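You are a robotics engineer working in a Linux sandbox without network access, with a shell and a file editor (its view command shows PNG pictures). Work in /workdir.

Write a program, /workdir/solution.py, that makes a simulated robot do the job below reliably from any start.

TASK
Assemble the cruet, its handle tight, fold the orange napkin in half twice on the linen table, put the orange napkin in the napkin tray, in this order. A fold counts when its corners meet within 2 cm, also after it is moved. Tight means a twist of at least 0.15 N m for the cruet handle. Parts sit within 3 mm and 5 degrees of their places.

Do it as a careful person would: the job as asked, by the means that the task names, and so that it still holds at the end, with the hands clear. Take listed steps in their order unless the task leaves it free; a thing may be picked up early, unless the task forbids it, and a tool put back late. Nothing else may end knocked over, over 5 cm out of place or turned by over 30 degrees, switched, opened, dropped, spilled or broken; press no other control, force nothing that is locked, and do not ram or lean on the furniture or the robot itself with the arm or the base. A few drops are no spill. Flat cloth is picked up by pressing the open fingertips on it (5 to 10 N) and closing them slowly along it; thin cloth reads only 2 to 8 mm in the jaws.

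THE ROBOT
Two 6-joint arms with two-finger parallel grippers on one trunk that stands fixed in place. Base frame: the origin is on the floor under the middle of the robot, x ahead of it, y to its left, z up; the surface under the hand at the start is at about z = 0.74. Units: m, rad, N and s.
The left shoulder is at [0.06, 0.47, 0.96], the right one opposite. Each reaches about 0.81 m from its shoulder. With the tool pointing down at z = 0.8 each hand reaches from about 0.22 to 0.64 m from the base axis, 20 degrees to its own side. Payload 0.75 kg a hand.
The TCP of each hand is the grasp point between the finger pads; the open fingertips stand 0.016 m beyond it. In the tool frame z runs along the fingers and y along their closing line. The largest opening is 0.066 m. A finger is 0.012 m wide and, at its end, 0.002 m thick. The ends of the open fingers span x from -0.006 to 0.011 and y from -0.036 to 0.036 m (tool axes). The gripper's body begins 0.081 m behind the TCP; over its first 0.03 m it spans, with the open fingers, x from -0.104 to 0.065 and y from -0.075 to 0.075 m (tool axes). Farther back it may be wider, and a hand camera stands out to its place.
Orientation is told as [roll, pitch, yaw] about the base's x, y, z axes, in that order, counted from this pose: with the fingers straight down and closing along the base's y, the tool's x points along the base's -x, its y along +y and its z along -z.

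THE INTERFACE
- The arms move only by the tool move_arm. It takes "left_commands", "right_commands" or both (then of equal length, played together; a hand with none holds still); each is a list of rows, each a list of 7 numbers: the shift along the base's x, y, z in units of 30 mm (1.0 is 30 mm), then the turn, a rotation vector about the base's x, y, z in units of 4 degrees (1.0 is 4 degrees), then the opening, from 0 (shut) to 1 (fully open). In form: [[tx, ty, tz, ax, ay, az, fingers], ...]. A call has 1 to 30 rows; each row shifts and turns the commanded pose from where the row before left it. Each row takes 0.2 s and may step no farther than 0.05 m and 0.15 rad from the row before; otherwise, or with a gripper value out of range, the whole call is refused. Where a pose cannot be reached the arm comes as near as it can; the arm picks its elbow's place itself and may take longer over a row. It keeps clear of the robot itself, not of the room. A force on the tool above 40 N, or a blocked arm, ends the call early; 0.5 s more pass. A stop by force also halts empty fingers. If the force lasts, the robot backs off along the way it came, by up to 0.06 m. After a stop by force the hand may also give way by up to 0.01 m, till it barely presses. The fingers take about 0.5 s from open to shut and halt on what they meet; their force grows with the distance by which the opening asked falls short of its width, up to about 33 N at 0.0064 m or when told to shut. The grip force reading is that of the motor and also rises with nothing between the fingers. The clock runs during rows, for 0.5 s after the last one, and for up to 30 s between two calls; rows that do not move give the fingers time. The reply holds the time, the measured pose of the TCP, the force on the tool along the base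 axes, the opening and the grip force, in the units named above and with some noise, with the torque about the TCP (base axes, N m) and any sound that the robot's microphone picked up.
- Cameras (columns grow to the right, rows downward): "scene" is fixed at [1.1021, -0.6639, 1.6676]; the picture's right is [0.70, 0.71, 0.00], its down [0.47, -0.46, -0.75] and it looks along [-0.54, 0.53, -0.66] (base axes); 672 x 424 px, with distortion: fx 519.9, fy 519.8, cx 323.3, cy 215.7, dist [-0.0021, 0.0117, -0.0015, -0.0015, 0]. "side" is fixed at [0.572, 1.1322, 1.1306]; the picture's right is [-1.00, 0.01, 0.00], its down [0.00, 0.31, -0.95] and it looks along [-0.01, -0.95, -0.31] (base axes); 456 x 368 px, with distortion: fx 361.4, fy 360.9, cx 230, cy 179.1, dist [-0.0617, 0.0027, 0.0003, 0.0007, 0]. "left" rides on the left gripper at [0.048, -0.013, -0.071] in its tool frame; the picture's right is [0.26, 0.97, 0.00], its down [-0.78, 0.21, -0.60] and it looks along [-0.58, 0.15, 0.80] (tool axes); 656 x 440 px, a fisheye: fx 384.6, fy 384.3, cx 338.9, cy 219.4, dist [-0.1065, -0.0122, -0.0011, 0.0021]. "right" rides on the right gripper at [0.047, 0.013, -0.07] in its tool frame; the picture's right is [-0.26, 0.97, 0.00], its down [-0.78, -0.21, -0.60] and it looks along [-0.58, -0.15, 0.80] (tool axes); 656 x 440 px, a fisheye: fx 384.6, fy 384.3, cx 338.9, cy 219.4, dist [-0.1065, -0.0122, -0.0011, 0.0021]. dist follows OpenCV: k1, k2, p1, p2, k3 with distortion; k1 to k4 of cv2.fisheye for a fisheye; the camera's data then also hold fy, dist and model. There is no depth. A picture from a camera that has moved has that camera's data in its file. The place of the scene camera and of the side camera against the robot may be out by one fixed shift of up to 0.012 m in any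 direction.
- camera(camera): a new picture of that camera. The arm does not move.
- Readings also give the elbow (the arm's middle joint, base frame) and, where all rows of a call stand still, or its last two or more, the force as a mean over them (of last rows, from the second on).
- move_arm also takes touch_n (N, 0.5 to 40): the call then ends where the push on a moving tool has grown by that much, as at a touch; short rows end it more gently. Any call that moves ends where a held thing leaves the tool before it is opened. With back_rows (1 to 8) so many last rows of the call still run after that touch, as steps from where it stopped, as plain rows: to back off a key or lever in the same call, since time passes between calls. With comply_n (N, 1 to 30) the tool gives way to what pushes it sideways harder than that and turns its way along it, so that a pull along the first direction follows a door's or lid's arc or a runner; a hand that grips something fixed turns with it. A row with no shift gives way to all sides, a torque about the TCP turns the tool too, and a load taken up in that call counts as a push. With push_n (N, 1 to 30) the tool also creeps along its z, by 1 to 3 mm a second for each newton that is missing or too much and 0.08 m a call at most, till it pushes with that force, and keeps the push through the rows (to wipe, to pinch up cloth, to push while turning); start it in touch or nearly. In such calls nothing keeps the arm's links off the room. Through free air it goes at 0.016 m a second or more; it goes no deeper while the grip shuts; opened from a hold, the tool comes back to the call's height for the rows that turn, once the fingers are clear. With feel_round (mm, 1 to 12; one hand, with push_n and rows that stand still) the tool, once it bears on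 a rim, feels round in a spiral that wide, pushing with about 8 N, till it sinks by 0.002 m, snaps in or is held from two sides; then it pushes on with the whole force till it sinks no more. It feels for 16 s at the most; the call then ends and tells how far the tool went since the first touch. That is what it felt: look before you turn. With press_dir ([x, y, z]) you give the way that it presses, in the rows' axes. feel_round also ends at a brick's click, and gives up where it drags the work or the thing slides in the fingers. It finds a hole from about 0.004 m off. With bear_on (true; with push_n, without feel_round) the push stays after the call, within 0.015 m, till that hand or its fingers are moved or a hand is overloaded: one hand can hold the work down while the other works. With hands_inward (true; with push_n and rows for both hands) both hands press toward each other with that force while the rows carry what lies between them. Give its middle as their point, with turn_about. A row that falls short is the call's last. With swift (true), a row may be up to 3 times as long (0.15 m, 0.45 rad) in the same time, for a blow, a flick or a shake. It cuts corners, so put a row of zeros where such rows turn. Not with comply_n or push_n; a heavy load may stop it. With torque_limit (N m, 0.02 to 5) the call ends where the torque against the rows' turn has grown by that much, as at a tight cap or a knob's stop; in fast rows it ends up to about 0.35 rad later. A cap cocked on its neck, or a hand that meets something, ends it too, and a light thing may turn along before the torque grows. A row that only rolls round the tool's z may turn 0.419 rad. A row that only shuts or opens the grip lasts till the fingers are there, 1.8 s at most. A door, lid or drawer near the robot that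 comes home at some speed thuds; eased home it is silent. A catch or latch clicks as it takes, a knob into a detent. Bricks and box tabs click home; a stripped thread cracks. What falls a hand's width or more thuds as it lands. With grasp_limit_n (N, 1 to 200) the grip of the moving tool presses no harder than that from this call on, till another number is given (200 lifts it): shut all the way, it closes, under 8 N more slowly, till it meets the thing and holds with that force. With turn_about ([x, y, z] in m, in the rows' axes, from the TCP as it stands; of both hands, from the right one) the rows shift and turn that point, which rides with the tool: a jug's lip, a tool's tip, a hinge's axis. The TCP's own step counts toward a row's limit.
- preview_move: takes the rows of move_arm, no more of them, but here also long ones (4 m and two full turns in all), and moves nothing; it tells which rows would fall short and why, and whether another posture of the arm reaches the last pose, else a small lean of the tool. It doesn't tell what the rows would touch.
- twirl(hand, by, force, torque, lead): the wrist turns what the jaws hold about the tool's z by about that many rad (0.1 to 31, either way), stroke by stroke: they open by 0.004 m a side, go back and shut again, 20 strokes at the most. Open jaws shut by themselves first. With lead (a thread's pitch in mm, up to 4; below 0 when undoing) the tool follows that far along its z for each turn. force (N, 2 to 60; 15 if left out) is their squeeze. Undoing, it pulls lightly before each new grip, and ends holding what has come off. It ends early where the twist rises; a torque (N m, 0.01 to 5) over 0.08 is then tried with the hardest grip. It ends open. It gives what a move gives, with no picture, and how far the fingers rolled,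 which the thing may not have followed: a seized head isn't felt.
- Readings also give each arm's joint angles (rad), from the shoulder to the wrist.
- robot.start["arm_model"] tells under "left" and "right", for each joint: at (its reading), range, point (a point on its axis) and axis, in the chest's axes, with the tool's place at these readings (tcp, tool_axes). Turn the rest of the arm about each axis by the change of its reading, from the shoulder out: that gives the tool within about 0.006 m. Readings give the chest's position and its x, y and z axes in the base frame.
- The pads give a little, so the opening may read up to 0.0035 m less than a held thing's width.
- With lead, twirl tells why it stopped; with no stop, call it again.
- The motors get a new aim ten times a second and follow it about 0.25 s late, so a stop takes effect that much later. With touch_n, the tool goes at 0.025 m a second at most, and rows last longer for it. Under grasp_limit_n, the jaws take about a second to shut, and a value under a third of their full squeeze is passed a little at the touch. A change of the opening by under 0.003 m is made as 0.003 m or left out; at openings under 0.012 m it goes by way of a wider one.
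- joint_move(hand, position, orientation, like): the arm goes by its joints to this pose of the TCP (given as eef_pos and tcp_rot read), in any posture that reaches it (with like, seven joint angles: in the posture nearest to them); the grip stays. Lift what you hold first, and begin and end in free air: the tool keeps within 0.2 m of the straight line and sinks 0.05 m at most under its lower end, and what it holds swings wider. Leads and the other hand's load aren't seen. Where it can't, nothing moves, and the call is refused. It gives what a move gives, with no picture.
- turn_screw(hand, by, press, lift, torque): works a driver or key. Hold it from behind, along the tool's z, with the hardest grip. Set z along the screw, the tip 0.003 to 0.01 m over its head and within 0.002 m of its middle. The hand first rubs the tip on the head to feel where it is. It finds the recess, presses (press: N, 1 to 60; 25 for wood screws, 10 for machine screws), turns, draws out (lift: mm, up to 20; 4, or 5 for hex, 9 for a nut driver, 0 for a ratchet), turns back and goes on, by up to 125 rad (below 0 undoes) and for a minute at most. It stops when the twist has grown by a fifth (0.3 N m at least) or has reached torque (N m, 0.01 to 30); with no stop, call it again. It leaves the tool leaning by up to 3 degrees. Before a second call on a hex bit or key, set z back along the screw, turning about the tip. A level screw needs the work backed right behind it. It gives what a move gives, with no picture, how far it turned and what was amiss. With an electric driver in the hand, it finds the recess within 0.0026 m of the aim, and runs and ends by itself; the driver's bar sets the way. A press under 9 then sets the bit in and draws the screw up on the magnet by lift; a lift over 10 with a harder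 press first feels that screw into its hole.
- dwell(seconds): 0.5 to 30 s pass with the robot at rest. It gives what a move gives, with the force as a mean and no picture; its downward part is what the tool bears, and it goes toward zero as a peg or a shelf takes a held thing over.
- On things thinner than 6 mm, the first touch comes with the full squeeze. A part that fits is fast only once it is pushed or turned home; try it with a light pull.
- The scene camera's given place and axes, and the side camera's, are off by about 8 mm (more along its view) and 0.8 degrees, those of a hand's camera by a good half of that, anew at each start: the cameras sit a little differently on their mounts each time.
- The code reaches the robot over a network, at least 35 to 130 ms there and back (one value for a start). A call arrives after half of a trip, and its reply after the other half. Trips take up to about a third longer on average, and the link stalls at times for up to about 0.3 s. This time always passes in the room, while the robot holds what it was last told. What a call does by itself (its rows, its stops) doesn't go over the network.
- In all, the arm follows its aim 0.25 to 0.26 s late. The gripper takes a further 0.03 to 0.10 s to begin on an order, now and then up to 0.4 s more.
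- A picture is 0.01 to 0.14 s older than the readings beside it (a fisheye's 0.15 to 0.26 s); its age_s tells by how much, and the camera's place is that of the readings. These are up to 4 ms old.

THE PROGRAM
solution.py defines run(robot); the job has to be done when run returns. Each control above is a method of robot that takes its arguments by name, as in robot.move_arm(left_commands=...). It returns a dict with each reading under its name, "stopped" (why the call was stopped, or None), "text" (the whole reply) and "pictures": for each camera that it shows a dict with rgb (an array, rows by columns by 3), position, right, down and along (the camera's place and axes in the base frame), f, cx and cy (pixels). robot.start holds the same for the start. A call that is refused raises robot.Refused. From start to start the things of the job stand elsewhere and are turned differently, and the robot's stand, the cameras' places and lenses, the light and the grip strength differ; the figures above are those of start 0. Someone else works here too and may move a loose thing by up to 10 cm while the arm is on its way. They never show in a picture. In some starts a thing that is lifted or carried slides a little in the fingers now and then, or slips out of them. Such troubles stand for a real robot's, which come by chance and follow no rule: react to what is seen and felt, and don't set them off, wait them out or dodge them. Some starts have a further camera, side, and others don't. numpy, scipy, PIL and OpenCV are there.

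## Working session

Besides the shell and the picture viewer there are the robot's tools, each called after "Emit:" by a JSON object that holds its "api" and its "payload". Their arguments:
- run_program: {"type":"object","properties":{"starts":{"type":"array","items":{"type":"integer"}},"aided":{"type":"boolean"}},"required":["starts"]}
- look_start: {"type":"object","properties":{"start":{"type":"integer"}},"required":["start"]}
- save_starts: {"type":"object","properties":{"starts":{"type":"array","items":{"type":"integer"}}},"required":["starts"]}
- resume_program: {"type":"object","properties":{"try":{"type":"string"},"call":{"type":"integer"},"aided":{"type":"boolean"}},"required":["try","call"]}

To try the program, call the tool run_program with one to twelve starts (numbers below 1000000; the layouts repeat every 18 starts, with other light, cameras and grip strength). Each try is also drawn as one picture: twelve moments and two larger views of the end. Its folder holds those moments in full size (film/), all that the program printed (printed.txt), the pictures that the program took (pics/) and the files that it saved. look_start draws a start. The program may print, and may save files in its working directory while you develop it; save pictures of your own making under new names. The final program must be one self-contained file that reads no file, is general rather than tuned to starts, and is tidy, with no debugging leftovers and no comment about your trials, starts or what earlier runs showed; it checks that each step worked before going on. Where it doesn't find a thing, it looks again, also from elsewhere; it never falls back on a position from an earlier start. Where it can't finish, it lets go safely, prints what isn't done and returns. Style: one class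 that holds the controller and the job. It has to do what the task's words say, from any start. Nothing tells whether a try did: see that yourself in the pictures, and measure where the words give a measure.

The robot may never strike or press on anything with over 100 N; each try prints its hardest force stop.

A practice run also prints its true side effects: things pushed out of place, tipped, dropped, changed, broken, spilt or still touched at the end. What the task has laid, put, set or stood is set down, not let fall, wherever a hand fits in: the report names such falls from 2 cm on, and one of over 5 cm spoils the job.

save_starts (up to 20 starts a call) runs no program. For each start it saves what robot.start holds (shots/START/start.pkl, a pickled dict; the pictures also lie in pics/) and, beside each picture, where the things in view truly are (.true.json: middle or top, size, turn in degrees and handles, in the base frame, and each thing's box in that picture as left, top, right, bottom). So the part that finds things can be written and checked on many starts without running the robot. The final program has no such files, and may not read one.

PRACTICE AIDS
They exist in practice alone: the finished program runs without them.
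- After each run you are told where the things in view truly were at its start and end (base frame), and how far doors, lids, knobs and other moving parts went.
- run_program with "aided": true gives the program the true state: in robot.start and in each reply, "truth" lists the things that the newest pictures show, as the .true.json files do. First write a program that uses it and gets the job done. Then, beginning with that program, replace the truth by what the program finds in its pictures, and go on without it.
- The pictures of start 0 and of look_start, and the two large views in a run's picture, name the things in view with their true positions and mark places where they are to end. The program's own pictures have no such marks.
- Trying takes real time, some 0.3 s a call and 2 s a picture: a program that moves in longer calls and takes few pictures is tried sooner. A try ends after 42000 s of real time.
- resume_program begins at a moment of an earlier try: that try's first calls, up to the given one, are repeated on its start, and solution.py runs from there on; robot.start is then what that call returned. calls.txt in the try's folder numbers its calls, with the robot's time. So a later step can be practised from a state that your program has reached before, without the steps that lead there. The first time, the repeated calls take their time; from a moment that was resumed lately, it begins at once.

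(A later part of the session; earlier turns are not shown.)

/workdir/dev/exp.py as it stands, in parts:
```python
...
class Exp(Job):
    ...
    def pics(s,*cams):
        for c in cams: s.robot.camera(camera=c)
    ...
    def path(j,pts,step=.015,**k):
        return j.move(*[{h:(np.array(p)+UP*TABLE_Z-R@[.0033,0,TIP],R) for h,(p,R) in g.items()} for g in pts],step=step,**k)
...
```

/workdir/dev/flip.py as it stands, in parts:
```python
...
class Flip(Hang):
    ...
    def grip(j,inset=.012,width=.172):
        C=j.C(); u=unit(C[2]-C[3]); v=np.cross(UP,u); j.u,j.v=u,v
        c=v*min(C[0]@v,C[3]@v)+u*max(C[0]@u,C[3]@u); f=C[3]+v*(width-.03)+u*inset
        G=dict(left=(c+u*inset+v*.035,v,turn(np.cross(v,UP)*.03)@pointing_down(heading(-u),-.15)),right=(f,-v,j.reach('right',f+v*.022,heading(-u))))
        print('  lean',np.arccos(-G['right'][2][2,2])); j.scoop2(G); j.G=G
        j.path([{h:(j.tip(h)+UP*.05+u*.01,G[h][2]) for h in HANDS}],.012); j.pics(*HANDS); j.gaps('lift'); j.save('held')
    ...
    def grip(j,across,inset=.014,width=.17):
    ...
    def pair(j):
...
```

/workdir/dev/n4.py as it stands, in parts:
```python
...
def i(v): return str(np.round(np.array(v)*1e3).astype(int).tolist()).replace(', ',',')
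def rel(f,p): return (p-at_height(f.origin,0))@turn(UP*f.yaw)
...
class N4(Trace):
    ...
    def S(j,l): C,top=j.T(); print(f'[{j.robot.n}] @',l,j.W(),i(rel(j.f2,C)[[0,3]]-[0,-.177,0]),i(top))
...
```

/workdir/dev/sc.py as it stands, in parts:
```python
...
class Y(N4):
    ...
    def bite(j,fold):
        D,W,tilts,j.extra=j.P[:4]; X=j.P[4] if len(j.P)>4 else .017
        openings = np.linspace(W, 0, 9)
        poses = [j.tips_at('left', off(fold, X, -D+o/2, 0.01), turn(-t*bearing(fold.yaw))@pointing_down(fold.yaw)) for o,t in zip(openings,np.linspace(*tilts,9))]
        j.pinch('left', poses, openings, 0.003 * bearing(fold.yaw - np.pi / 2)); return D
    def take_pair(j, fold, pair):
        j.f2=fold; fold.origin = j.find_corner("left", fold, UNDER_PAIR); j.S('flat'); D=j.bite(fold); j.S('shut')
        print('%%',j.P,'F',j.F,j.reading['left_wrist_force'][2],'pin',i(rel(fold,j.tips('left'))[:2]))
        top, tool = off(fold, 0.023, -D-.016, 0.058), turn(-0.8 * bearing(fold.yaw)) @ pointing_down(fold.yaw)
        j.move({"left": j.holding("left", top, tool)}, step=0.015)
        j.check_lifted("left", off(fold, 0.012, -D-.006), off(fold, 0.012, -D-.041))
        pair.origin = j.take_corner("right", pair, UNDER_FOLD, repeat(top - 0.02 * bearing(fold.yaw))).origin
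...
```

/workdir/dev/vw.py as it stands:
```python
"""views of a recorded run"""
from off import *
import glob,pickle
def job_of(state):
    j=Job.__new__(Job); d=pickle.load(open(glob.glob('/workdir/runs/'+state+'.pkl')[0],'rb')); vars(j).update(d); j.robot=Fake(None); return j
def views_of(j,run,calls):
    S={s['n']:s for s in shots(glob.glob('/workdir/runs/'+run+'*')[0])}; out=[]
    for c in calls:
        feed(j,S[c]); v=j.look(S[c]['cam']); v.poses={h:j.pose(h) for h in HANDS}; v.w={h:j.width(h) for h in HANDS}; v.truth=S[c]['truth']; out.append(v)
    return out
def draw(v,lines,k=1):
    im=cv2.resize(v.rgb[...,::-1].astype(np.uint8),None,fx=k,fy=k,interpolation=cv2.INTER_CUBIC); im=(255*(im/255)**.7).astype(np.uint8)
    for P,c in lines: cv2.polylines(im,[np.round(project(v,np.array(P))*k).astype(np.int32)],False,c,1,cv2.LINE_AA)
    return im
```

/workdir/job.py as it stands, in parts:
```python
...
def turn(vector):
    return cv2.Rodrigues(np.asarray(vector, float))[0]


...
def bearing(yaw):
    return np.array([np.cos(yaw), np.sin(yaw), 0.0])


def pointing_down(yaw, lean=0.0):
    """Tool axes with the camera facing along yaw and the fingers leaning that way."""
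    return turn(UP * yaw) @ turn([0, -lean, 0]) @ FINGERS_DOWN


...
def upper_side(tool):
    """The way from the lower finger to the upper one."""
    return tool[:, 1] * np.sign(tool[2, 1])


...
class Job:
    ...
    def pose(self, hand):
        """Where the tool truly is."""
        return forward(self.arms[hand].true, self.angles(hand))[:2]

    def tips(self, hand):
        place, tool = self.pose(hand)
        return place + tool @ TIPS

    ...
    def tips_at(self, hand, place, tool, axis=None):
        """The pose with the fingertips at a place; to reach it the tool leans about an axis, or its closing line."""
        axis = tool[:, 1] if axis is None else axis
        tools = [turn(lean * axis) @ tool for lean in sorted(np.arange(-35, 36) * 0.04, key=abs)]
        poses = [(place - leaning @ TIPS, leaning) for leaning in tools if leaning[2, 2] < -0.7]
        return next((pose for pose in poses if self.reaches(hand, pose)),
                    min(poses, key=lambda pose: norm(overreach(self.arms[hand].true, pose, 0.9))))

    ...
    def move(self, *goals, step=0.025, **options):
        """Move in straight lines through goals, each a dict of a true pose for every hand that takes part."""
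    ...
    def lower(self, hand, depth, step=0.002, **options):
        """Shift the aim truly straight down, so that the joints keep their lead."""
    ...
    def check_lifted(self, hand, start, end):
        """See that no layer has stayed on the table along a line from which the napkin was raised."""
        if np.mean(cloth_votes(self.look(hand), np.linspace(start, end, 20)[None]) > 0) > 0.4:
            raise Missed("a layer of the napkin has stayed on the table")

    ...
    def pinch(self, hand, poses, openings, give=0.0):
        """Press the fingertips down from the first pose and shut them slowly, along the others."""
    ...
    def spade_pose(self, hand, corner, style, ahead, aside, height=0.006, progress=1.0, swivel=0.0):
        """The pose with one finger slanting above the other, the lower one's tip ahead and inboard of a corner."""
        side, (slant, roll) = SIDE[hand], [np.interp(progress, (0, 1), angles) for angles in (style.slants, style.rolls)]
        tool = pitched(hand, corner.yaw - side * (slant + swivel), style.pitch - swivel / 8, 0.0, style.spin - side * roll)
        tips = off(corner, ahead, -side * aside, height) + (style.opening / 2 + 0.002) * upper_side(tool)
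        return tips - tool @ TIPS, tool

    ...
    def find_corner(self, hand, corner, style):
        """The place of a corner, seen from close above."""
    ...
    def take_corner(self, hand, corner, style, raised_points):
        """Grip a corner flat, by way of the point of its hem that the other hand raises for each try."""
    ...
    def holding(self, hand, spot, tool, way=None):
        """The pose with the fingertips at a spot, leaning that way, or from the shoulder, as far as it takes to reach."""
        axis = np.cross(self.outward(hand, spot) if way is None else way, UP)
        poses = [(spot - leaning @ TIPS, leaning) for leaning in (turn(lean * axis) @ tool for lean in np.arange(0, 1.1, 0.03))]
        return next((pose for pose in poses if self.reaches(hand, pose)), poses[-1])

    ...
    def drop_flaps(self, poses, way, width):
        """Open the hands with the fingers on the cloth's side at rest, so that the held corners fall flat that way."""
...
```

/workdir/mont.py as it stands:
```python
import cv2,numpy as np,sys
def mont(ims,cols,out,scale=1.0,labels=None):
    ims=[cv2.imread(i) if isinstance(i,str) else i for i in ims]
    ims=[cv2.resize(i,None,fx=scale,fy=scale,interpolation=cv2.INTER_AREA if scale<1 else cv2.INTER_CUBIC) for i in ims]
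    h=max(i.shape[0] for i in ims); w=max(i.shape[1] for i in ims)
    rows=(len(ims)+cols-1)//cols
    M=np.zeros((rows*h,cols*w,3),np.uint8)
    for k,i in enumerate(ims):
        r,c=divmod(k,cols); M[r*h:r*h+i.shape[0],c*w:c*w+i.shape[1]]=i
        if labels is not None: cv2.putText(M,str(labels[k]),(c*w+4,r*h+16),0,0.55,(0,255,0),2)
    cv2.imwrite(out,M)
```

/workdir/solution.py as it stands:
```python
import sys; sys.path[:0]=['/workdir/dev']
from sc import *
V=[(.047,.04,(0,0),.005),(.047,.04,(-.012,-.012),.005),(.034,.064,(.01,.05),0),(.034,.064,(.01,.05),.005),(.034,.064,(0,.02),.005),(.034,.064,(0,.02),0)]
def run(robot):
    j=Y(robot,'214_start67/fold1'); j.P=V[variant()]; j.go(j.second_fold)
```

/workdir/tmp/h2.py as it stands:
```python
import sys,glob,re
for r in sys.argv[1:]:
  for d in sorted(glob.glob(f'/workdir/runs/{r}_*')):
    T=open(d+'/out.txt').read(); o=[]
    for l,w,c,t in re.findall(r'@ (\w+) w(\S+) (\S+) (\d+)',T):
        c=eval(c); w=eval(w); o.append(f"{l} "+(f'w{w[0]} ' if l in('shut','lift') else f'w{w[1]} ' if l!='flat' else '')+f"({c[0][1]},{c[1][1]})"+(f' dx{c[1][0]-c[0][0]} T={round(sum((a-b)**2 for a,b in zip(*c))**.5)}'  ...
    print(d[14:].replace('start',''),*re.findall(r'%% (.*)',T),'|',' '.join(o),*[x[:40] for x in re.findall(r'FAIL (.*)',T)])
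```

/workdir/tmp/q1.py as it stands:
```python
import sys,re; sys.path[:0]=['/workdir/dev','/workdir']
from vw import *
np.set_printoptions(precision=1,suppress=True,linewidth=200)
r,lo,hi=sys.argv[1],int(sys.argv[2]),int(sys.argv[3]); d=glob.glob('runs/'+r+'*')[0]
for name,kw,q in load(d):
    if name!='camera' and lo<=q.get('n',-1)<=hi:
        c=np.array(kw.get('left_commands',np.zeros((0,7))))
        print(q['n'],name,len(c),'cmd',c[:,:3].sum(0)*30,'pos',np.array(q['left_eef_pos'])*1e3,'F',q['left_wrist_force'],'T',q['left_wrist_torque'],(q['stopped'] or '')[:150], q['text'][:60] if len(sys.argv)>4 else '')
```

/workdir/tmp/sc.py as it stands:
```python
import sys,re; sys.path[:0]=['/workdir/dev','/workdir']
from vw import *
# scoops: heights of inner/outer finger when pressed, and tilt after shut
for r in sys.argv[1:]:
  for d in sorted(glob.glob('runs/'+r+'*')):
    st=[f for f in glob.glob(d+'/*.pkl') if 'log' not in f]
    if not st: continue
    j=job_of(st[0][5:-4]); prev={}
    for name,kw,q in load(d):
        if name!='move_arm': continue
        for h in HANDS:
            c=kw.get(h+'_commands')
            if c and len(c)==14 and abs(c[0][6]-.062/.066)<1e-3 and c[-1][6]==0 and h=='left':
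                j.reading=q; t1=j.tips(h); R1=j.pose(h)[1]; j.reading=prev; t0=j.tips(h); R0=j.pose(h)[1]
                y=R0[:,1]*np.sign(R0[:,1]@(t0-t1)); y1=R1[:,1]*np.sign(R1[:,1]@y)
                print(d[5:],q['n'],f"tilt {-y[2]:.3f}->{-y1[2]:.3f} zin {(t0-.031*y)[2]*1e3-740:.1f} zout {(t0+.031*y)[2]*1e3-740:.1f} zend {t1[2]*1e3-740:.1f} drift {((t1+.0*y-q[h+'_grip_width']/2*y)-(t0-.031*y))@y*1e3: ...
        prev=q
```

```bash
cd /workdir && for d in runs/21[3689]_* runs/220_* runs/208_*; do echo -n "${d:5} "; awk '/## fold1/{f=1} f&&/margin/{sub(/.*margin/,"m");printf "%s ",$0; g=1} g&&/shut/{sub(/.*shut/,"");printf "%s",$0; exit}' $d/out.txt; echo; done
```

```text
213_start77 m 26 moved 0 tip [23,25,9] 0[13,-7,28] 3[16,-7,24]  w[31,20] r 0[-6,0,-37] 3[1,1,-31]
213_start80 m 24 moved 11 tip [21,24,8] 0[11,13,27] 3[28,-6,18]  w[21,21] r 0[-11,-2,-23] 3[16,-1,-27]
213_start81 m 24 moved 0 tip [23,26,8] 0[11,-4,29] 3[15,-4,24]  w[20,20] r 0[-6,5,-37] 3[1,4,-31]
213_start82 m 28 moved 0 tip [22,23,8] 0[16,-12,26] 3[18,-12,24]  w[34,19] r 0[-3,7,-35] 3[-1,7,-33]
213_start85 m 24 moved 9 tip [24,25,12] 0[15,-4,25] 3[17,-3,22]  w[43,35] r 0[13,1,-29] 3[12,3,-22]
213_start88 m 20 moved 0 tip [22,24,8] 0[0,13,32] 3[9,2,29]  w[23,21] r 0[-27,4,-25] 3[-11,2,-28]
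216_start67 
218_start67 
219_start67 
220_start67 
208_start65 m 23 moved 10 tip [23,24,9] 0[17,8,31] 3[21,5,27]  w[19,23] r 0[2,-6,-25] 3[3,-4,-24]
208_start66 m 16 moved 9 tip [23,24,9] 0[14,7,28] 3[18,7,24]  w[35,19] r 0[-7,-1,-27] 3[1,0,-20]
208_start67 m 21 moved 0 tip [22,25,9] 0[-3,19,32] 3[11,-4,28]  w[23,20] r 0[-30,7,-20] 3[-5,3,-30]
208_start68 m 23 moved 0 tip [24,25,9] 0[-4,15,35] 3[12,-5,29]  w[24,18] r 0[-31,6,-26] 3[-7,2,-36]
208_start69 m 29 moved 0 tip [23,25,10] 0[13,-10,28] 3[15,-12,24]  w[35,26] r 0[8,2,-39] 3[8,6,-35]
208_start70 m 20 moved 7 tip [23,24,8] 0[8,4,28] 3[12,2,26]  w[31,20] r 0[-15,1,-28] 3[-10,2,-26]
208_start71 m 29 moved 0 tip [21,25,9] 0[13,-7,25] 3[14,-8,22]  w[28,24] r 0[24,-2,-30] 3[21,5,-28]
208_start72 m 22 moved 9 tip [22,26,8] 0[10,17,27] 3[23,-1,18]  w[21,21] r 0[-15,-3,-22] 3[15,1,-25]
208_start73 m 25 moved 0 tip [23,24,7] 0[13,-2,28] 3[18,-4,23]  w[37,19] r 0[-5,0,-34] 3[1,2,-29]
208_start74 m 24 moved 11 tip [22,23,7] 0[10,4,26] 3[12,-2,24]  w[25,24] r 0[-1,5,-23] 3[3,7,-26]
208_start75 m 28 moved 0 tip [22,25,9] 0[6,8,31] 3[16,-4,22]  w[29,22] r 0[-19,-3,-26] 3[1,-2,-29]
208_start76 m 24 moved 0 tip [22,25,9] 0[10,0,30] 3[12,-3,28]  w[36,18] r 0[-8,1,-34] 3[-5,1,-33]
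```

```bash
cd /workdir
cat > tmp/x10.py <<'E'
import sys; sys.path[:0]=['/workdir/dev']
from sc import *
class Z(Y):
    P=(.034,.064,(.01,.05),0)
    def take_pair(j, fold, pair):
        j.f2=fold; fold.origin = j.find_corner("left", fold, UNDER_PAIR); j.S('flat'); D=j.bite(fold); j.S('shut')
        top, tool = off(fold, 0.025, -.06, 0.07), turn(-0.8 * bearing(fold.yaw)) @ pointing_down(fold.yaw)
        j.move({"left": j.holding("left", top, tool)}, step=0.015)
        j.check_lifted("left", off(fold, 0.012, -.04), off(fold, 0.012, -.075))
        pair.origin = j.take_corner("right", pair, UNDER_FOLD, repeat(top - 0.022 * bearing(fold.yaw))).origin
    def slip_under(j,hand,corner,style,entry):
        if style is not UNDER_FOLD: return N4.slip_under(j,hand,corner,style,entry)
        j.arms[hand].opening = style.opening; fold=j.f2
        goals = [{hand: j.spade_pose(hand, corner, style, *point)} for point in (
            (-0.02, entry - 0.008, 0.035, 0), (-0.022, entry, style.height, 0), (0.018, entry, style.height, 0),
            (0.018, max(entry - 0.04, style.grip[1]), 0.006, 0.67), style.grip)]
        j.move(*goals[:2]); j.pics('right'); j.move(goals[2],step=.01)
        tool=turn(-0.65 * bearing(fold.yaw)) @ pointing_down(fold.yaw)
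        j.move(*[{'left':j.holding('left',off(fold,*p),tool)} for p in ((.02,-.04,.03),(.017,-.042,.003))],step=.012); F=j.reading['left_wrist_force'][2]
        j.lower('left',.008,step=.004); j.pics('right'); j.S('mid')
        print('%%',j.robot.n,'F',F,j.reading['left_wrist_force'][2],'pin',i(rel(fold,j.tips('left')-UP*.74)),'r',i(rel(fold,j.tips(hand)-UP*.74-.032*upper_side(j.pose(hand)[1]))))
        j.move(*goals[3:], step=0.01)
def run(robot):
    j=Z(robot)
    try: j.run()
    except Stop: pass
E
cp tmp/x10.py solution.py
```

```text
(no output)
```

Emit:
{"api": "run_program", "payload": {"starts": [67,68,72,75,80,88], "aided": true}}

```text
start 67: the program ran to its end; ended at 195 s after 161 calls; force stops 0; side effects: dinner napkin is still touched; picture: runs/221_start67/film.png
truly, at the start (base frame, m): salt pot middle [0.355, -0.272, 0.775], turned -90.0 degrees; pepper pot middle [0.355, -0.342, 0.775], turned -90.0 degrees; oregano pot middle [0.433, -0.45, 0.775], turned -90.0 degrees; mustard pot middle [0.352, -0.418, 0.775], turned -90.0 degrees; cruet column middle [0.5, -0.45, 0.771], turned -90.0 degrees; cruet handle middle [0.55, -0.42, 0.764], turned -90.0 degrees; orange napkin middle [0.399, -0.019, 0.741], its own corners [[0.197, 0.131, 0.741], [0.252, -0.22, 0.741], [0.599, -0.165, 0.741], [0.546, 0.177, 0.741]], 98% lying open; linen table top [0.545, -0.02, 0.74], turned -90.0 degrees; napkin tray top [0.445, 0.32, 0.745], turned -90.0 degrees; cruet tray middle [0.445, -0.36, 0.746], turned -90.0 degrees; cruet stand middle [0.489, -0.324, 0.783], turned -90.0 degrees
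truly, at the end (base frame, m): salt pot middle [0.355, -0.272, 0.775], turned -90.0 degrees; pepper pot middle [0.355, -0.342, 0.775], turned -90.0 degrees; oregano pot middle [0.433, -0.45, 0.775], turned -90.0 degrees; mustard pot middle [0.352, -0.418, 0.775], turned -90.0 degrees; cruet column middle [0.5, -0.45, 0.771], turned -90.0 degrees; cruet handle middle [0.55, -0.42, 0.764], turned -90.0 degrees; orange napkin middle [0.504, -0.043, 0.742], its own corners [[0.329, -0.002, 0.771], [0.594, -0.214, 0.741], [0.598, -0.214, 0.741], [0.335, -0.013, 0.77]], 49% lying open; linen table top [0.545, -0.02, 0.74], turned -90.0 degrees; napkin tray top [0.445, 0.32, 0.745], turned -90.0 degrees; napkin tray middle [0.445, 0.32, 0.755], turned -90.0 degrees; cruet stand middle [0.489, -0.324, 0.783], turned -90.0 degrees; cruet tray middle [0.445, -0.36, 0.746], turned -90.0 degrees

start 68: the program ran to its end; ended at 201 s after 158 calls; force stops 0; side effects: dinner napkin is still touched; picture: runs/221_start68/film.png
truly, at the start (base frame, m): salt pot middle [0.355, -0.272, 0.775], turned -90.0 degrees; pepper pot middle [0.355, -0.342, 0.775], turned -90.0 degrees; oregano pot middle [0.433, -0.45, 0.775], turned -90.0 degrees; mustard pot middle [0.352, -0.418, 0.775], turned -90.0 degrees; cruet column middle [0.5, -0.45, 0.771], turned -90.0 degrees; cruet handle middle [0.55, -0.42, 0.764], turned -90.0 degrees; orange napkin middle [0.408, -0.038, 0.741], its own corners [[0.241, 0.151, 0.741], [0.223, -0.205, 0.741], [0.574, -0.222, 0.741], [0.592, 0.124, 0.741]], 98% lying open; linen table top [0.545, -0.02, 0.74], turned -90.0 degrees; napkin tray top [0.445, 0.32, 0.745], turned -90.0 degrees; cruet tray middle [0.445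, -0.36, 0.746], turned -90.0 degrees; cruet stand middle [0.489, -0.324, 0.783], turned -90.0 degrees; napkin tray middle [0.445, 0.32, 0.755], turned -90.0 degrees
truly, at the end (base frame, m): salt pot middle [0.355, -0.272, 0.775], turned -90.0 degrees; pepper pot middle [0.355, -0.342, 0.775], turned -90.0 degrees; oregano pot middle [0.433, -0.45, 0.775], turned -90.0 degrees; mustard pot middle [0.352, -0.418, 0.775], turned -90.0 degrees; cruet column middle [0.5, -0.45, 0.771], turned -90.0 degrees; cruet handle middle [0.55, -0.42, 0.764], turned -90.0 degrees; orange napkin middle [0.502, -0.045, 0.742], its own corners [[0.322, -0.004, 0.771], [0.598, -0.215, 0.741], [0.6, -0.214, 0.741], [0.33, -0.019, 0.772]], 49% lying open; linen table top [0.545, -0.02, 0.74], turned -90.0 degrees; napkin tray top [0.445, 0.32, 0.745], turned -90.0 degrees; napkin tray middle [0.445, 0.32, 0.755], turned -90.0 degrees; cruet stand middle [0.489, -0.324, 0.783], turned -90.0 degrees; cruet tray middle [0.445, -0.36, 0.746], turned -90.0 degrees

start 72: the program ran to its end; ended at 193 s after 149 calls; force stops 0; side effects: dinner napkin is still touched; picture: runs/221_start72/film.png
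truly, at the start (base frame, m): salt pot middle [0.355, -0.272, 0.775], turned -90.0 degrees; pepper pot middle [0.355, -0.342, 0.775], turned -90.0 degrees; oregano pot middle [0.433, -0.45, 0.775], turned -90.0 degrees; mustard pot middle [0.352, -0.418, 0.775], turned -90.0 degrees; cruet column middle [0.5, -0.45, 0.771], turned -90.0 degrees; cruet handle middle [0.55, -0.42, 0.764], turned -90.0 degrees; orange napkin middle [0.452, 0.001, 0.741], its own corners [[0.273, 0.178, 0.741], [0.278, -0.178, 0.741], [0.629, -0.172, 0.741], [0.625, 0.174, 0.741]], 98% lying open; linen table top [0.545, -0.02, 0.74], turned -90.0 degrees; napkin tray top [0.445, 0.32, 0.745], turned -90.0 degrees; cruet tray middle [0.445, -0.36, 0.746], turned -90.0 degrees; cruet stand middle [0.489, -0.324, 0.783], turned -90.0 degrees; napkin tray middle [0.445, 0.32, 0.755], turned -90.0 degrees
truly, at the end (base frame, m): salt pot middle [0.355, -0.272, 0.775], turned -90.0 degrees; pepper pot middle [0.355, -0.342, 0.775], turned -90.0 degrees; oregano pot middle [0.433, -0.45, 0.775], turned -90.0 degrees; mustard pot middle [0.352, -0.418, 0.775], turned -90.0 degrees; cruet column middle [0.5, -0.45, 0.771], turned -90.0 degrees; cruet handle middle [0.55, -0.42, 0.764], turned -90.0 degrees; orange napkin middle [0.5, -0.045, 0.742], its own corners [[0.315, 0.006, 0.762], [0.589, -0.214, 0.741], [0.599, -0.215, 0.741], [0.331, -0.028, 0.772]], 49% lying open; linen table top [0.545, -0.02, 0.74], turned -90.0 degrees; napkin tray top [0.445, 0.32, 0.745], turned -90.0 degrees; napkin tray middle [0.445, 0.32, 0.755], turned -90.0 degrees; cruet stand middle [0.489, -0.324, 0.783], turned -90.0 degrees; cruet tray middle [0.445, -0.36, 0.746], turned -90.0 degrees

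start 75: the program ran to its end; ended at 194 s after 153 calls; force stops 0; side effects: dinner napkin is still touched; picture: runs/221_start75/film.png
truly, at the start (base frame, m): salt pot middle [0.355, -0.272, 0.775], turned -90.0 degrees; pepper pot middle [0.355, -0.342, 0.775], turned -90.0 degrees; oregano pot middle [0.433, -0.45, 0.775], turned -90.0 degrees; mustard pot middle [0.352, -0.418, 0.775], turned -90.0 degrees; cruet column middle [0.5, -0.45, 0.771], turned -90.0 degrees; cruet handle middle [0.55, -0.42, 0.764], turned -90.0 degrees; orange napkin middle [0.42, -0.032, 0.741], its own corners [[0.253, 0.156, 0.741], [0.235, -0.199, 0.741], [0.586, -0.215, 0.741], [0.603, 0.131, 0.741]], 98% lying open; linen table top [0.545, -0.02, 0.74], turned -90.0 degrees; napkin tray top [0.445, 0.32, 0.745], turned -90.0 degrees; cruet tray middle [0.445, -0.36, 0.746], turned -90.0 degrees; cruet stand middle [0.489, -0.324, 0.783], turned -90.0 degrees; napkin tray middle [0.445, 0.32, 0.755], turned -90.0 degrees
truly, at the end (base frame, m): salt pot middle [0.355, -0.272, 0.775], turned -90.0 degrees; pepper pot middle [0.355, -0.342, 0.775], turned -90.0 degrees; oregano pot middle [0.433, -0.45, 0.775], turned -90.0 degrees; mustard pot middle [0.352, -0.418, 0.775], turned -90.0 degrees; cruet column middle [0.5, -0.45, 0.771], turned -90.0 degrees; cruet handle middle [0.55, -0.42, 0.764], turned -90.0 degrees; orange napkin middle [0.5, -0.039, 0.742], its own corners [[0.315, 0.007, 0.757], [0.59, -0.207, 0.741], [0.603, -0.208, 0.741], [0.328, -0.018, 0.77]], 50% lying open; linen table top [0.545, -0.02, 0.74], turned -90.0 degrees; napkin tray top [0.445, 0.32, 0.745], turned -90.0 degrees; napkin tray middle [0.445,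 0.32, 0.755], turned -90.0 degrees; cruet stand middle [0.489, -0.324, 0.783], turned -90.0 degrees; cruet tray middle [0.445, -0.36, 0.746], turned -90.0 degrees

start 80: the program ran to its end; ended at 202 s after 154 calls; force stops 0; side effects: dinner napkin is still touched; picture: runs/221_start80/film.png
truly, at the start (base frame, m): salt pot middle [0.355, -0.272, 0.775], turned -90.0 degrees; pepper pot middle [0.355, -0.342, 0.775], turned -90.0 degrees; oregano pot middle [0.433, -0.45, 0.775], turned -90.0 degrees; mustard pot middle [0.352, -0.418, 0.775], turned -90.0 degrees; cruet column middle [0.5, -0.45, 0.771], turned -90.0 degrees; cruet handle middle [0.55, -0.42, 0.764], turned -90.0 degrees; orange napkin middle [0.472, -0.046, 0.741], its own corners [[0.296, 0.134, 0.741], [0.296, -0.222, 0.741], [0.647, -0.221, 0.741], [0.647, 0.125, 0.741]], 97% lying open; linen table top [0.545, -0.02, 0.74], turned -90.0 degrees; napkin tray top [0.445, 0.32, 0.745], turned -90.0 degrees; cruet tray middle [0.445, -0.36, 0.746], turned -90.0 degrees; cruet stand middle [0.489, -0.324, 0.783], turned -90.0 degrees; napkin tray middle [0.445, 0.32, 0.755], turned -90.0 degrees
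truly, at the end (base frame, m): salt pot middle [0.355, -0.272, 0.775], turned -90.0 degrees; pepper pot middle [0.355, -0.342, 0.775], turned -90.0 degrees; oregano pot middle [0.433, -0.45, 0.775], turned -90.0 degrees; mustard pot middle [0.352, -0.418, 0.775], turned -90.0 degrees; cruet column middle [0.5, -0.45, 0.771], turned -90.0 degrees; cruet handle middle [0.55, -0.42, 0.764], turned -90.0 degrees; orange napkin middle [0.501, -0.044, 0.742], its own corners [[0.324, 0.004, 0.77], [0.592, -0.217, 0.741], [0.594, -0.217, 0.741], [0.327, -0.003, 0.769]], 48% lying open; linen table top [0.545, -0.02, 0.74], turned -90.0 degrees; napkin tray top [0.445, 0.32, 0.745], turned -90.0 degrees; napkin tray middle [0.445, 0.32, 0.755], turned -90.0 degrees; cruet stand middle [0.489, -0.324, 0.783], turned -90.0 degrees; cruet tray middle [0.445, -0.36, 0.746], turned -90.0 degrees

start 88: the program ran to its end; ended at 210 s after 161 calls; force stops 0; side effects: dinner napkin is still touched; picture: runs/221_start88/film.png
truly, at the start (base frame, m): salt pot middle [0.355, -0.272, 0.775], turned -90.0 degrees; pepper pot middle [0.355, -0.342, 0.775], turned -90.0 degrees; oregano pot middle [0.433, -0.45, 0.775], turned -90.0 degrees; mustard pot middle [0.352, -0.418, 0.775], turned -90.0 degrees; cruet column middle [0.5, -0.45, 0.771], turned -90.0 degrees; cruet handle middle [0.55, -0.42, 0.764], turned -90.0 degrees; orange napkin middle [0.471, -0.002, 0.741], its own corners [[0.286, 0.169, 0.741], [0.304, -0.187, 0.741], [0.654, -0.168, 0.741], [0.638, 0.178, 0.741]], 97% lying open; linen table top [0.545, -0.02, 0.74], turned -90.0 degrees; napkin tray top [0.445, 0.32, 0.745], turned -90.0 degrees; cruet tray middle [0.445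, -0.36, 0.746], turned -90.0 degrees; cruet stand middle [0.489, -0.324, 0.783], turned -90.0 degrees
truly, at the end (base frame, m): salt pot middle [0.355, -0.272, 0.775], turned -90.0 degrees; pepper pot middle [0.355, -0.342, 0.775], turned -90.0 degrees; oregano pot middle [0.433, -0.45, 0.775], turned -90.0 degrees; mustard pot middle [0.352, -0.418, 0.775], turned -90.0 degrees; cruet column middle [0.5, -0.45, 0.771], turned -90.0 degrees; cruet handle middle [0.55, -0.42, 0.764], turned -90.0 degrees; orange napkin middle [0.496, -0.041, 0.742], its own corners [[0.313, 0.013, 0.756], [0.584, -0.209, 0.741], [0.597, -0.212, 0.741], [0.326, -0.023, 0.773]], 49% lying open; linen table top [0.545, -0.02, 0.74], turned -90.0 degrees; napkin tray top [0.445, 0.32, 0.745], turned -90.0 degrees; napkin tray middle [0.445, 0.32, 0.755], turned -90.0 degrees; cruet stand middle [0.489, -0.324, 0.783], turned -90.0 degrees; cruet tray middle [0.445, -0.36, 0.746], turned -90.0 degrees
```

```bash
cd /workdir; python3 tmp/h2.py 221; grep -h '\*\*' runs/221*/out.txt | cut -c1-170
```

```text
221_67 155 F 4.2 14.3 pin [16,-41,2] r [21,-69,10] | flat (0,0) h6 shut w63 (3,3) h17 lift w34 (-1,-6) mid w599 (30,12) dx1 T=18 pair w18 (5,0) dx11 T=12
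221_68 152 F 6.9 16.1 pin [17,-40,4] r [20,-70,10] | flat (2,6) h5 shut w63 (14,10) h17 lift w60 (7,1) mid w597 (34,22) dx1 T=12 pair w21 (15,7) dx16 T=18
221_72 143 F 3.6 11.9 pin [17,-43,1] r [21,-67,9] | flat (4,5) h8 shut w65 (5,1) h21 lift w26 (11,-10) mid w601 (30,-2) dx10 T=34 pair w21 (12,-5) dx33 T=38
221_75 145 F 3.8 15.9 pin [16,-43,2] r [21,-69,8] | flat (4,6) h12 shut w25 (36,6) h21 lift w25 (31,4) mid w601 (32,7) dx9 T=27 pair w22 (15,2) dx25 T=31
221_80 148 F 4.7 12.6 pin [19,-43,4] r [20,-70,9] | flat (2,3) h5 shut w59 (6,6) h22 lift w26 (2,0) mid w600 (27,11) dx-3 T=16 pair w21 (13,9) dx7 T=8
221_88 155 F 4.1 16.3 pin [15,-42,2] r [23,-68,9] | flat (9,7) h8 shut w23 (41,5) h22 lift w23 (25,-7) mid w601 (31,-1) dx9 T=38 pair w18 (22,1) dx32 T=42
  ** [51] out of reach, approached as far as the arm can: row 21 (row 21: joint 2 at its end (1 is at the shoulder); sho right hand out of reach, approached as far as the
```

```bash
cd /workdir && cat tmp/cr.py | head -20; for s in 67 72 75 88; do echo $s $(ls runs/221_start$s/pics | tail -7); done; python3 tmp/q1.py 221_start75 118 134;  python3 tmp/q1.py 221_start88 132 143
```

```text
import sys,glob,cv2; sys.path[:0]=['/workdir','/workdir/dev']
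import numpy as np
from mont import mont; from rec import *
# usage: cr.py cols scale x0,y0,x1,y1 run:call,call ... -> brightened crops
ims=[]; L=[]; x0,y0,x1,y1=map(int,sys.argv[3].split(',')); k=float(sys.argv[2])
for a in sys.argv[4:]:
    r,cs=a.split(':'); d=glob.glob('/workdir/runs/'+r+'*')[0]; A=shots(d); S={s['n']:s for s in A}
    for c in cs.split(','):
        if c[0] in 'lrs':
            lo,hi=map(int,c[1:].split('-')); X=[s for s in A if s['cam'][0]==c[0] and lo<=s['n']<=hi]
        else: X=[S[int(c)]]
        for s in X:
            im=(255*(s['pic']['rgb'][y0:y1,x0:x1,::-1]/255)**.65).astype(np.uint8)
            ims.append(cv2.resize(im,None,fx=k,fy=k,interpolation=cv2.INTER_CUBIC)); L.append(f"{r[:3]}{r[9:]} {s['n']}")
mont(ims,int(sys.argv[1]),'/workdir/tmp/m.png',1.,L)
67 175_scene.png 177_right.json 177_right.png 180_scene.json 180_scene.png 181_scene.json 181_scene.png
72 163_scene.png 165_right.json 165_right.png 168_scene.json 168_scene.png 169_scene.json 169_scene.png
75 165_right.png 167_right.json 167_right.png 170_scene.json 170_scene.png 171_scene.json 171_scene.png
88 176_scene.png 178_right.json 178_right.png 181_scene.json 181_scene.png 182_scene.json 182_scene.png
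119 move_arm 18 cmd [ 130.9  -93.7 -175.1] pos [ 424.7  143.3  810.7] F [-6.5, 4.6, 2.5] T [-0.01, 0.09, -0.16]  
122 move_arm 16 cmd [  3.7 -31.6  14.8] pos [ 431.6  114.6  823.5] F [-9.4, 8.6, 2.1] T [-0.14, -0.04, 0.1]  
125 move_arm 4 cmd [ -3.3   5.7 -60.8] pos [ 429.0  116.6  766.7] F [0.1, -0.6, 3.8] T [0.13, 0.01, -0.12]  
126 move_arm 6 cmd [ 1.0  1.0 -5.0] pos [ 428.3  117.3  760.6] F [-4.0, 3.0, 2.6] T [-0.08, -0.12, 0.11]  
127 move_arm 6 cmd [ 2.0 -1.5  2.0] pos [ 431.0  114.6  763.5] F [-2.6, 1.4, 2.8] T [-0.05, -0.14, 0.0]  
128 move_arm 5 cmd [ -0.1  -0.0 -12.0] pos [ 430.6  115.2  755.0] F [-5.1, 4.0, 8.7] T [0.04, 0.26, 0.06]  
129 move_arm 2 cmd [-0.0  0.0 -1.0] pos [ 430.7  115.2  754.9] F [-9.6, 8.0, 10.4] T [-0.07, 0.32, -0.01]  
130 move_arm 14 cmd [-23.9 -32.4   2.8] pos [ 413.0   90.1  755.1] F [-6.3, 9.6, 6.0] T [-0.02, -0.07, -0.13]  
133 move_arm 8 cmd [ 2.6 -7.6 62.3] pos [ 407.9   77.8  812.2] F [-8.8, 5.2, 3.4] T [0.18, -0.13, 0.06]  
132 move_arm 4 cmd [ -2.8   7.0 -62.1] pos [ 427.9  119.3  771.0] F [1.6, -1.3, 3.8] T [0.15, 0.04, 0.07]  
133 move_arm 6 cmd [-0.0 -0.0 -5.0] pos [ 427.4  118.1  763.2] F [-2.5, 0.8, 2.8] T [-0.03, -0.11, 0.11]  
134 move_arm 6 cmd [ 2.7 -0.5  1.4] pos [ 429.7  118.3  765.8] F [-4.7, 2.9, 2.3] T [-0.07, -0.12, 0.03]  
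135 move_arm 6 cmd [ 0.6 -0.4 -0.4] pos [ 431.5  115.5  765.7] F [-1.5, 0.1, 2.3] T [-0.02, -0.15, 0.03]  
136 move_arm 6 cmd [-0.2  0.6 -0.3] pos [ 432.6  118.0  766.0] F [0.0, -0.4, 3.3] T [0.02, -0.11, 0.09]  
137 move_arm 6 cmd [-0.6 -0.2 -0.4] pos [ 431.8  118.4  765.4] F [-1.5, 0.0, 2.7] T [-0.02, -0.01, 0.12]  
138 move_arm 5 cmd [ -0.1   0.0 -12.0] pos [ 431.5  118.4  756.6] F [-4.9, 4.5, 8.1] T [-0.01, 0.27, 0.0]  
139 move_arm 2 cmd [-0.0  0.0 -1.3] pos [ 431.8  118.1  756.6] F [-3.6, 3.9, 10.0] T [0.0, 0.34, 0.02]  
140 move_arm 14 cmd [-24.2 -31.3   4.4] pos [ 413.6   94.6  756.5] F [-4.4, 8.0, 7.6] T [0.12, 0.05, -0.05]  
143 move_arm 8 cmd [ -1.8 -11.4  62.7] pos [ 402.3   78.1  813.2] F [-10.3, 6.7, 3.1] T [0.18, -0.16, 0.14]  
```

```bash
cd /workdir && rm -f tmp/m.png; python3 tmp/cr.py 4 0.9 200,0,656,300 221_start67:r149-155 221_start72:r137-143 221_start75:r139-145 221_start88:r149-155
```

```text
(no output)
```

View /workdir/tmp/m.png

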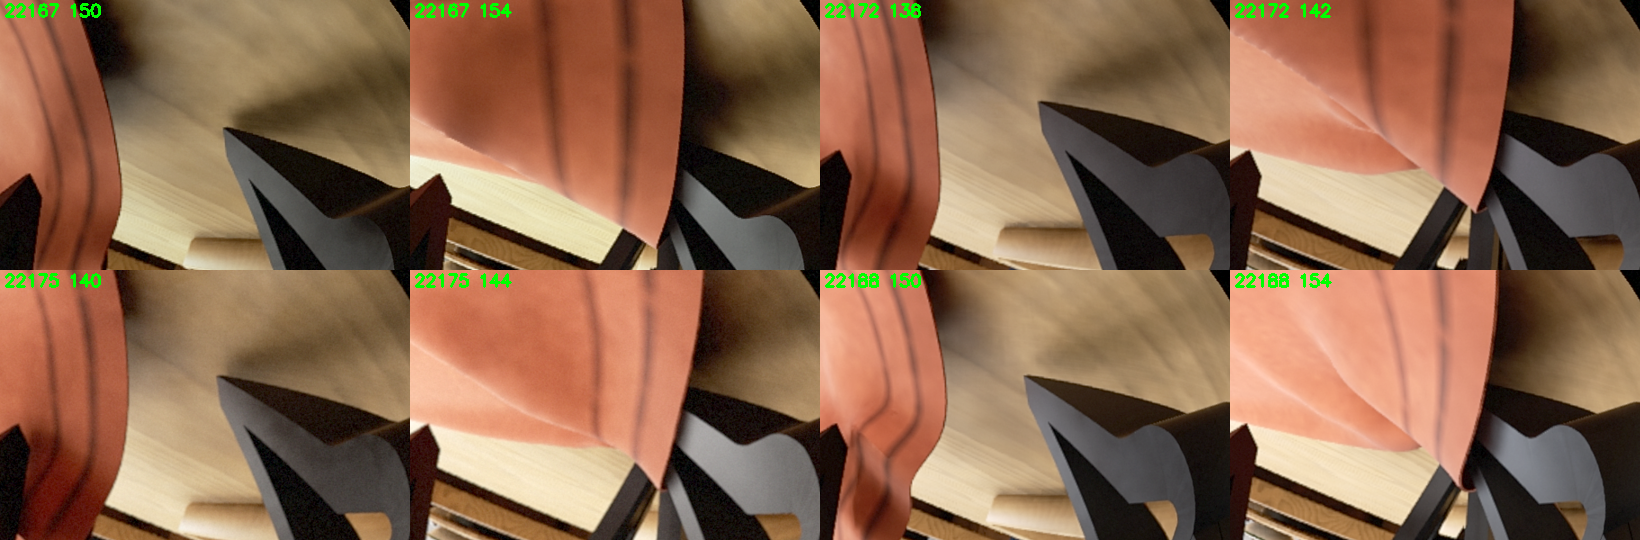

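```bash
cd /workdir
cat > tmp/x11.py <<'E'
import sys; sys.path[:0]=['/workdir/dev']
from sc import *
class Z(Y):
    P=(.031,.044,(.0,.05),-.0015)
    def bite(j,fold):
        D,W,tilts,j.extra=j.P[:4]
        openings = np.r_[W,np.linspace(W, 0, 8)]
        poses = [j.tips_at('left', off(fold, .017, -D+o/2, 0.01), turn(-t*bearing(fold.yaw))@pointing_down(fold.yaw)) for o,t in zip(openings,np.linspace(*tilts,9))]
        j.pinch('left', poses, openings, 0.006 * bearing(fold.yaw - np.pi / 2)); j.extra=0; return D
    def take_pair(j, fold, pair):
        j.f2=fold; fold.origin = j.find_corner("left", fold, UNDER_PAIR); j.S('flat'); D=j.bite(fold); j.S('shut'); j.pin=i(rel(fold,j.tips('left'))[1])
        top, tool = off(fold, 0.023, -.05, 0.058), turn(-0.8 * bearing(fold.yaw)) @ pointing_down(fold.yaw)
        j.move({"left": j.holding("left", top, tool)}, step=0.015)
        j.check_lifted("left", off(fold, 0.012, -.04), off(fold, 0.012, -.075))
        pair.origin = j.take_corner("right", pair, UNDER_FOLD, repeat(top - 0.02 * bearing(fold.yaw))).origin
    def slip_under(j,hand,corner,style,entry):
        if style is not UNDER_FOLD: return N4.slip_under(j,hand,corner,style,entry)
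        j.arms[hand].opening = style.opening; fold=j.f2
        goals = [{hand: j.spade_pose(hand, corner, style, *point)} for point in (
            (-0.02, entry - 0.008, 0.035, 0), (-0.022, entry, style.height, 0), (0.018, entry, style.height, 0),
            (0.018, max(entry - 0.04, style.grip[1]), 0.006, 0.67), style.grip)]
        j.move(*goals[:2]); j.move(goals[2],step=.01); j.S('in')
        tool=j.pose('left')[1]; poses={'left':j.holding('left',off(fold,.02,-.042,.036),tool)}
        j.move(poses,step=.012); job.Job.drop_flaps(j,poses,bearing(fold.yaw+np.pi/2),.04); j.S('free')
        tool=turn(-0.55 * bearing(fold.yaw)) @ pointing_down(fold.yaw); j.arms['left'].opening=0
        j.move({'left':j.holding('left',off(fold,.017,-.02,.06),tool)}); j.pics('left')
        j.move(*[{'left':j.holding('left',off(fold,*p),tool)} for p in ((.02,-.038,.035),(.02,-.038,.003))],step=.012); F=j.reading['left_wrist_force'][2]
        j.lower('left',.005,step=.004); j.pics('left'); j.S('mid')
        print('%%',j.robot.n,j.pin,'F',F,j.reading['left_wrist_force'][2],'pin',i(rel(fold,j.tips('left')-UP*.74)),'r',i(rel(fold,j.tips(hand)-UP*.74-.032*upper_side(j.pose(hand)[1]))))
        j.move(*goals[3:], step=0.01)
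def run(robot):
    j=Z(robot)
    try: j.run()
    except Stop: pass
E
cp tmp/x11.py solution.py; sed -i "s/else '' if l=='lift' else/else '' if l in('lift','in','free') else/; s/if l!='flat' else ''/if l in('pair','both') else ''/" tmp/h2.py
```

```text
(no output)
```

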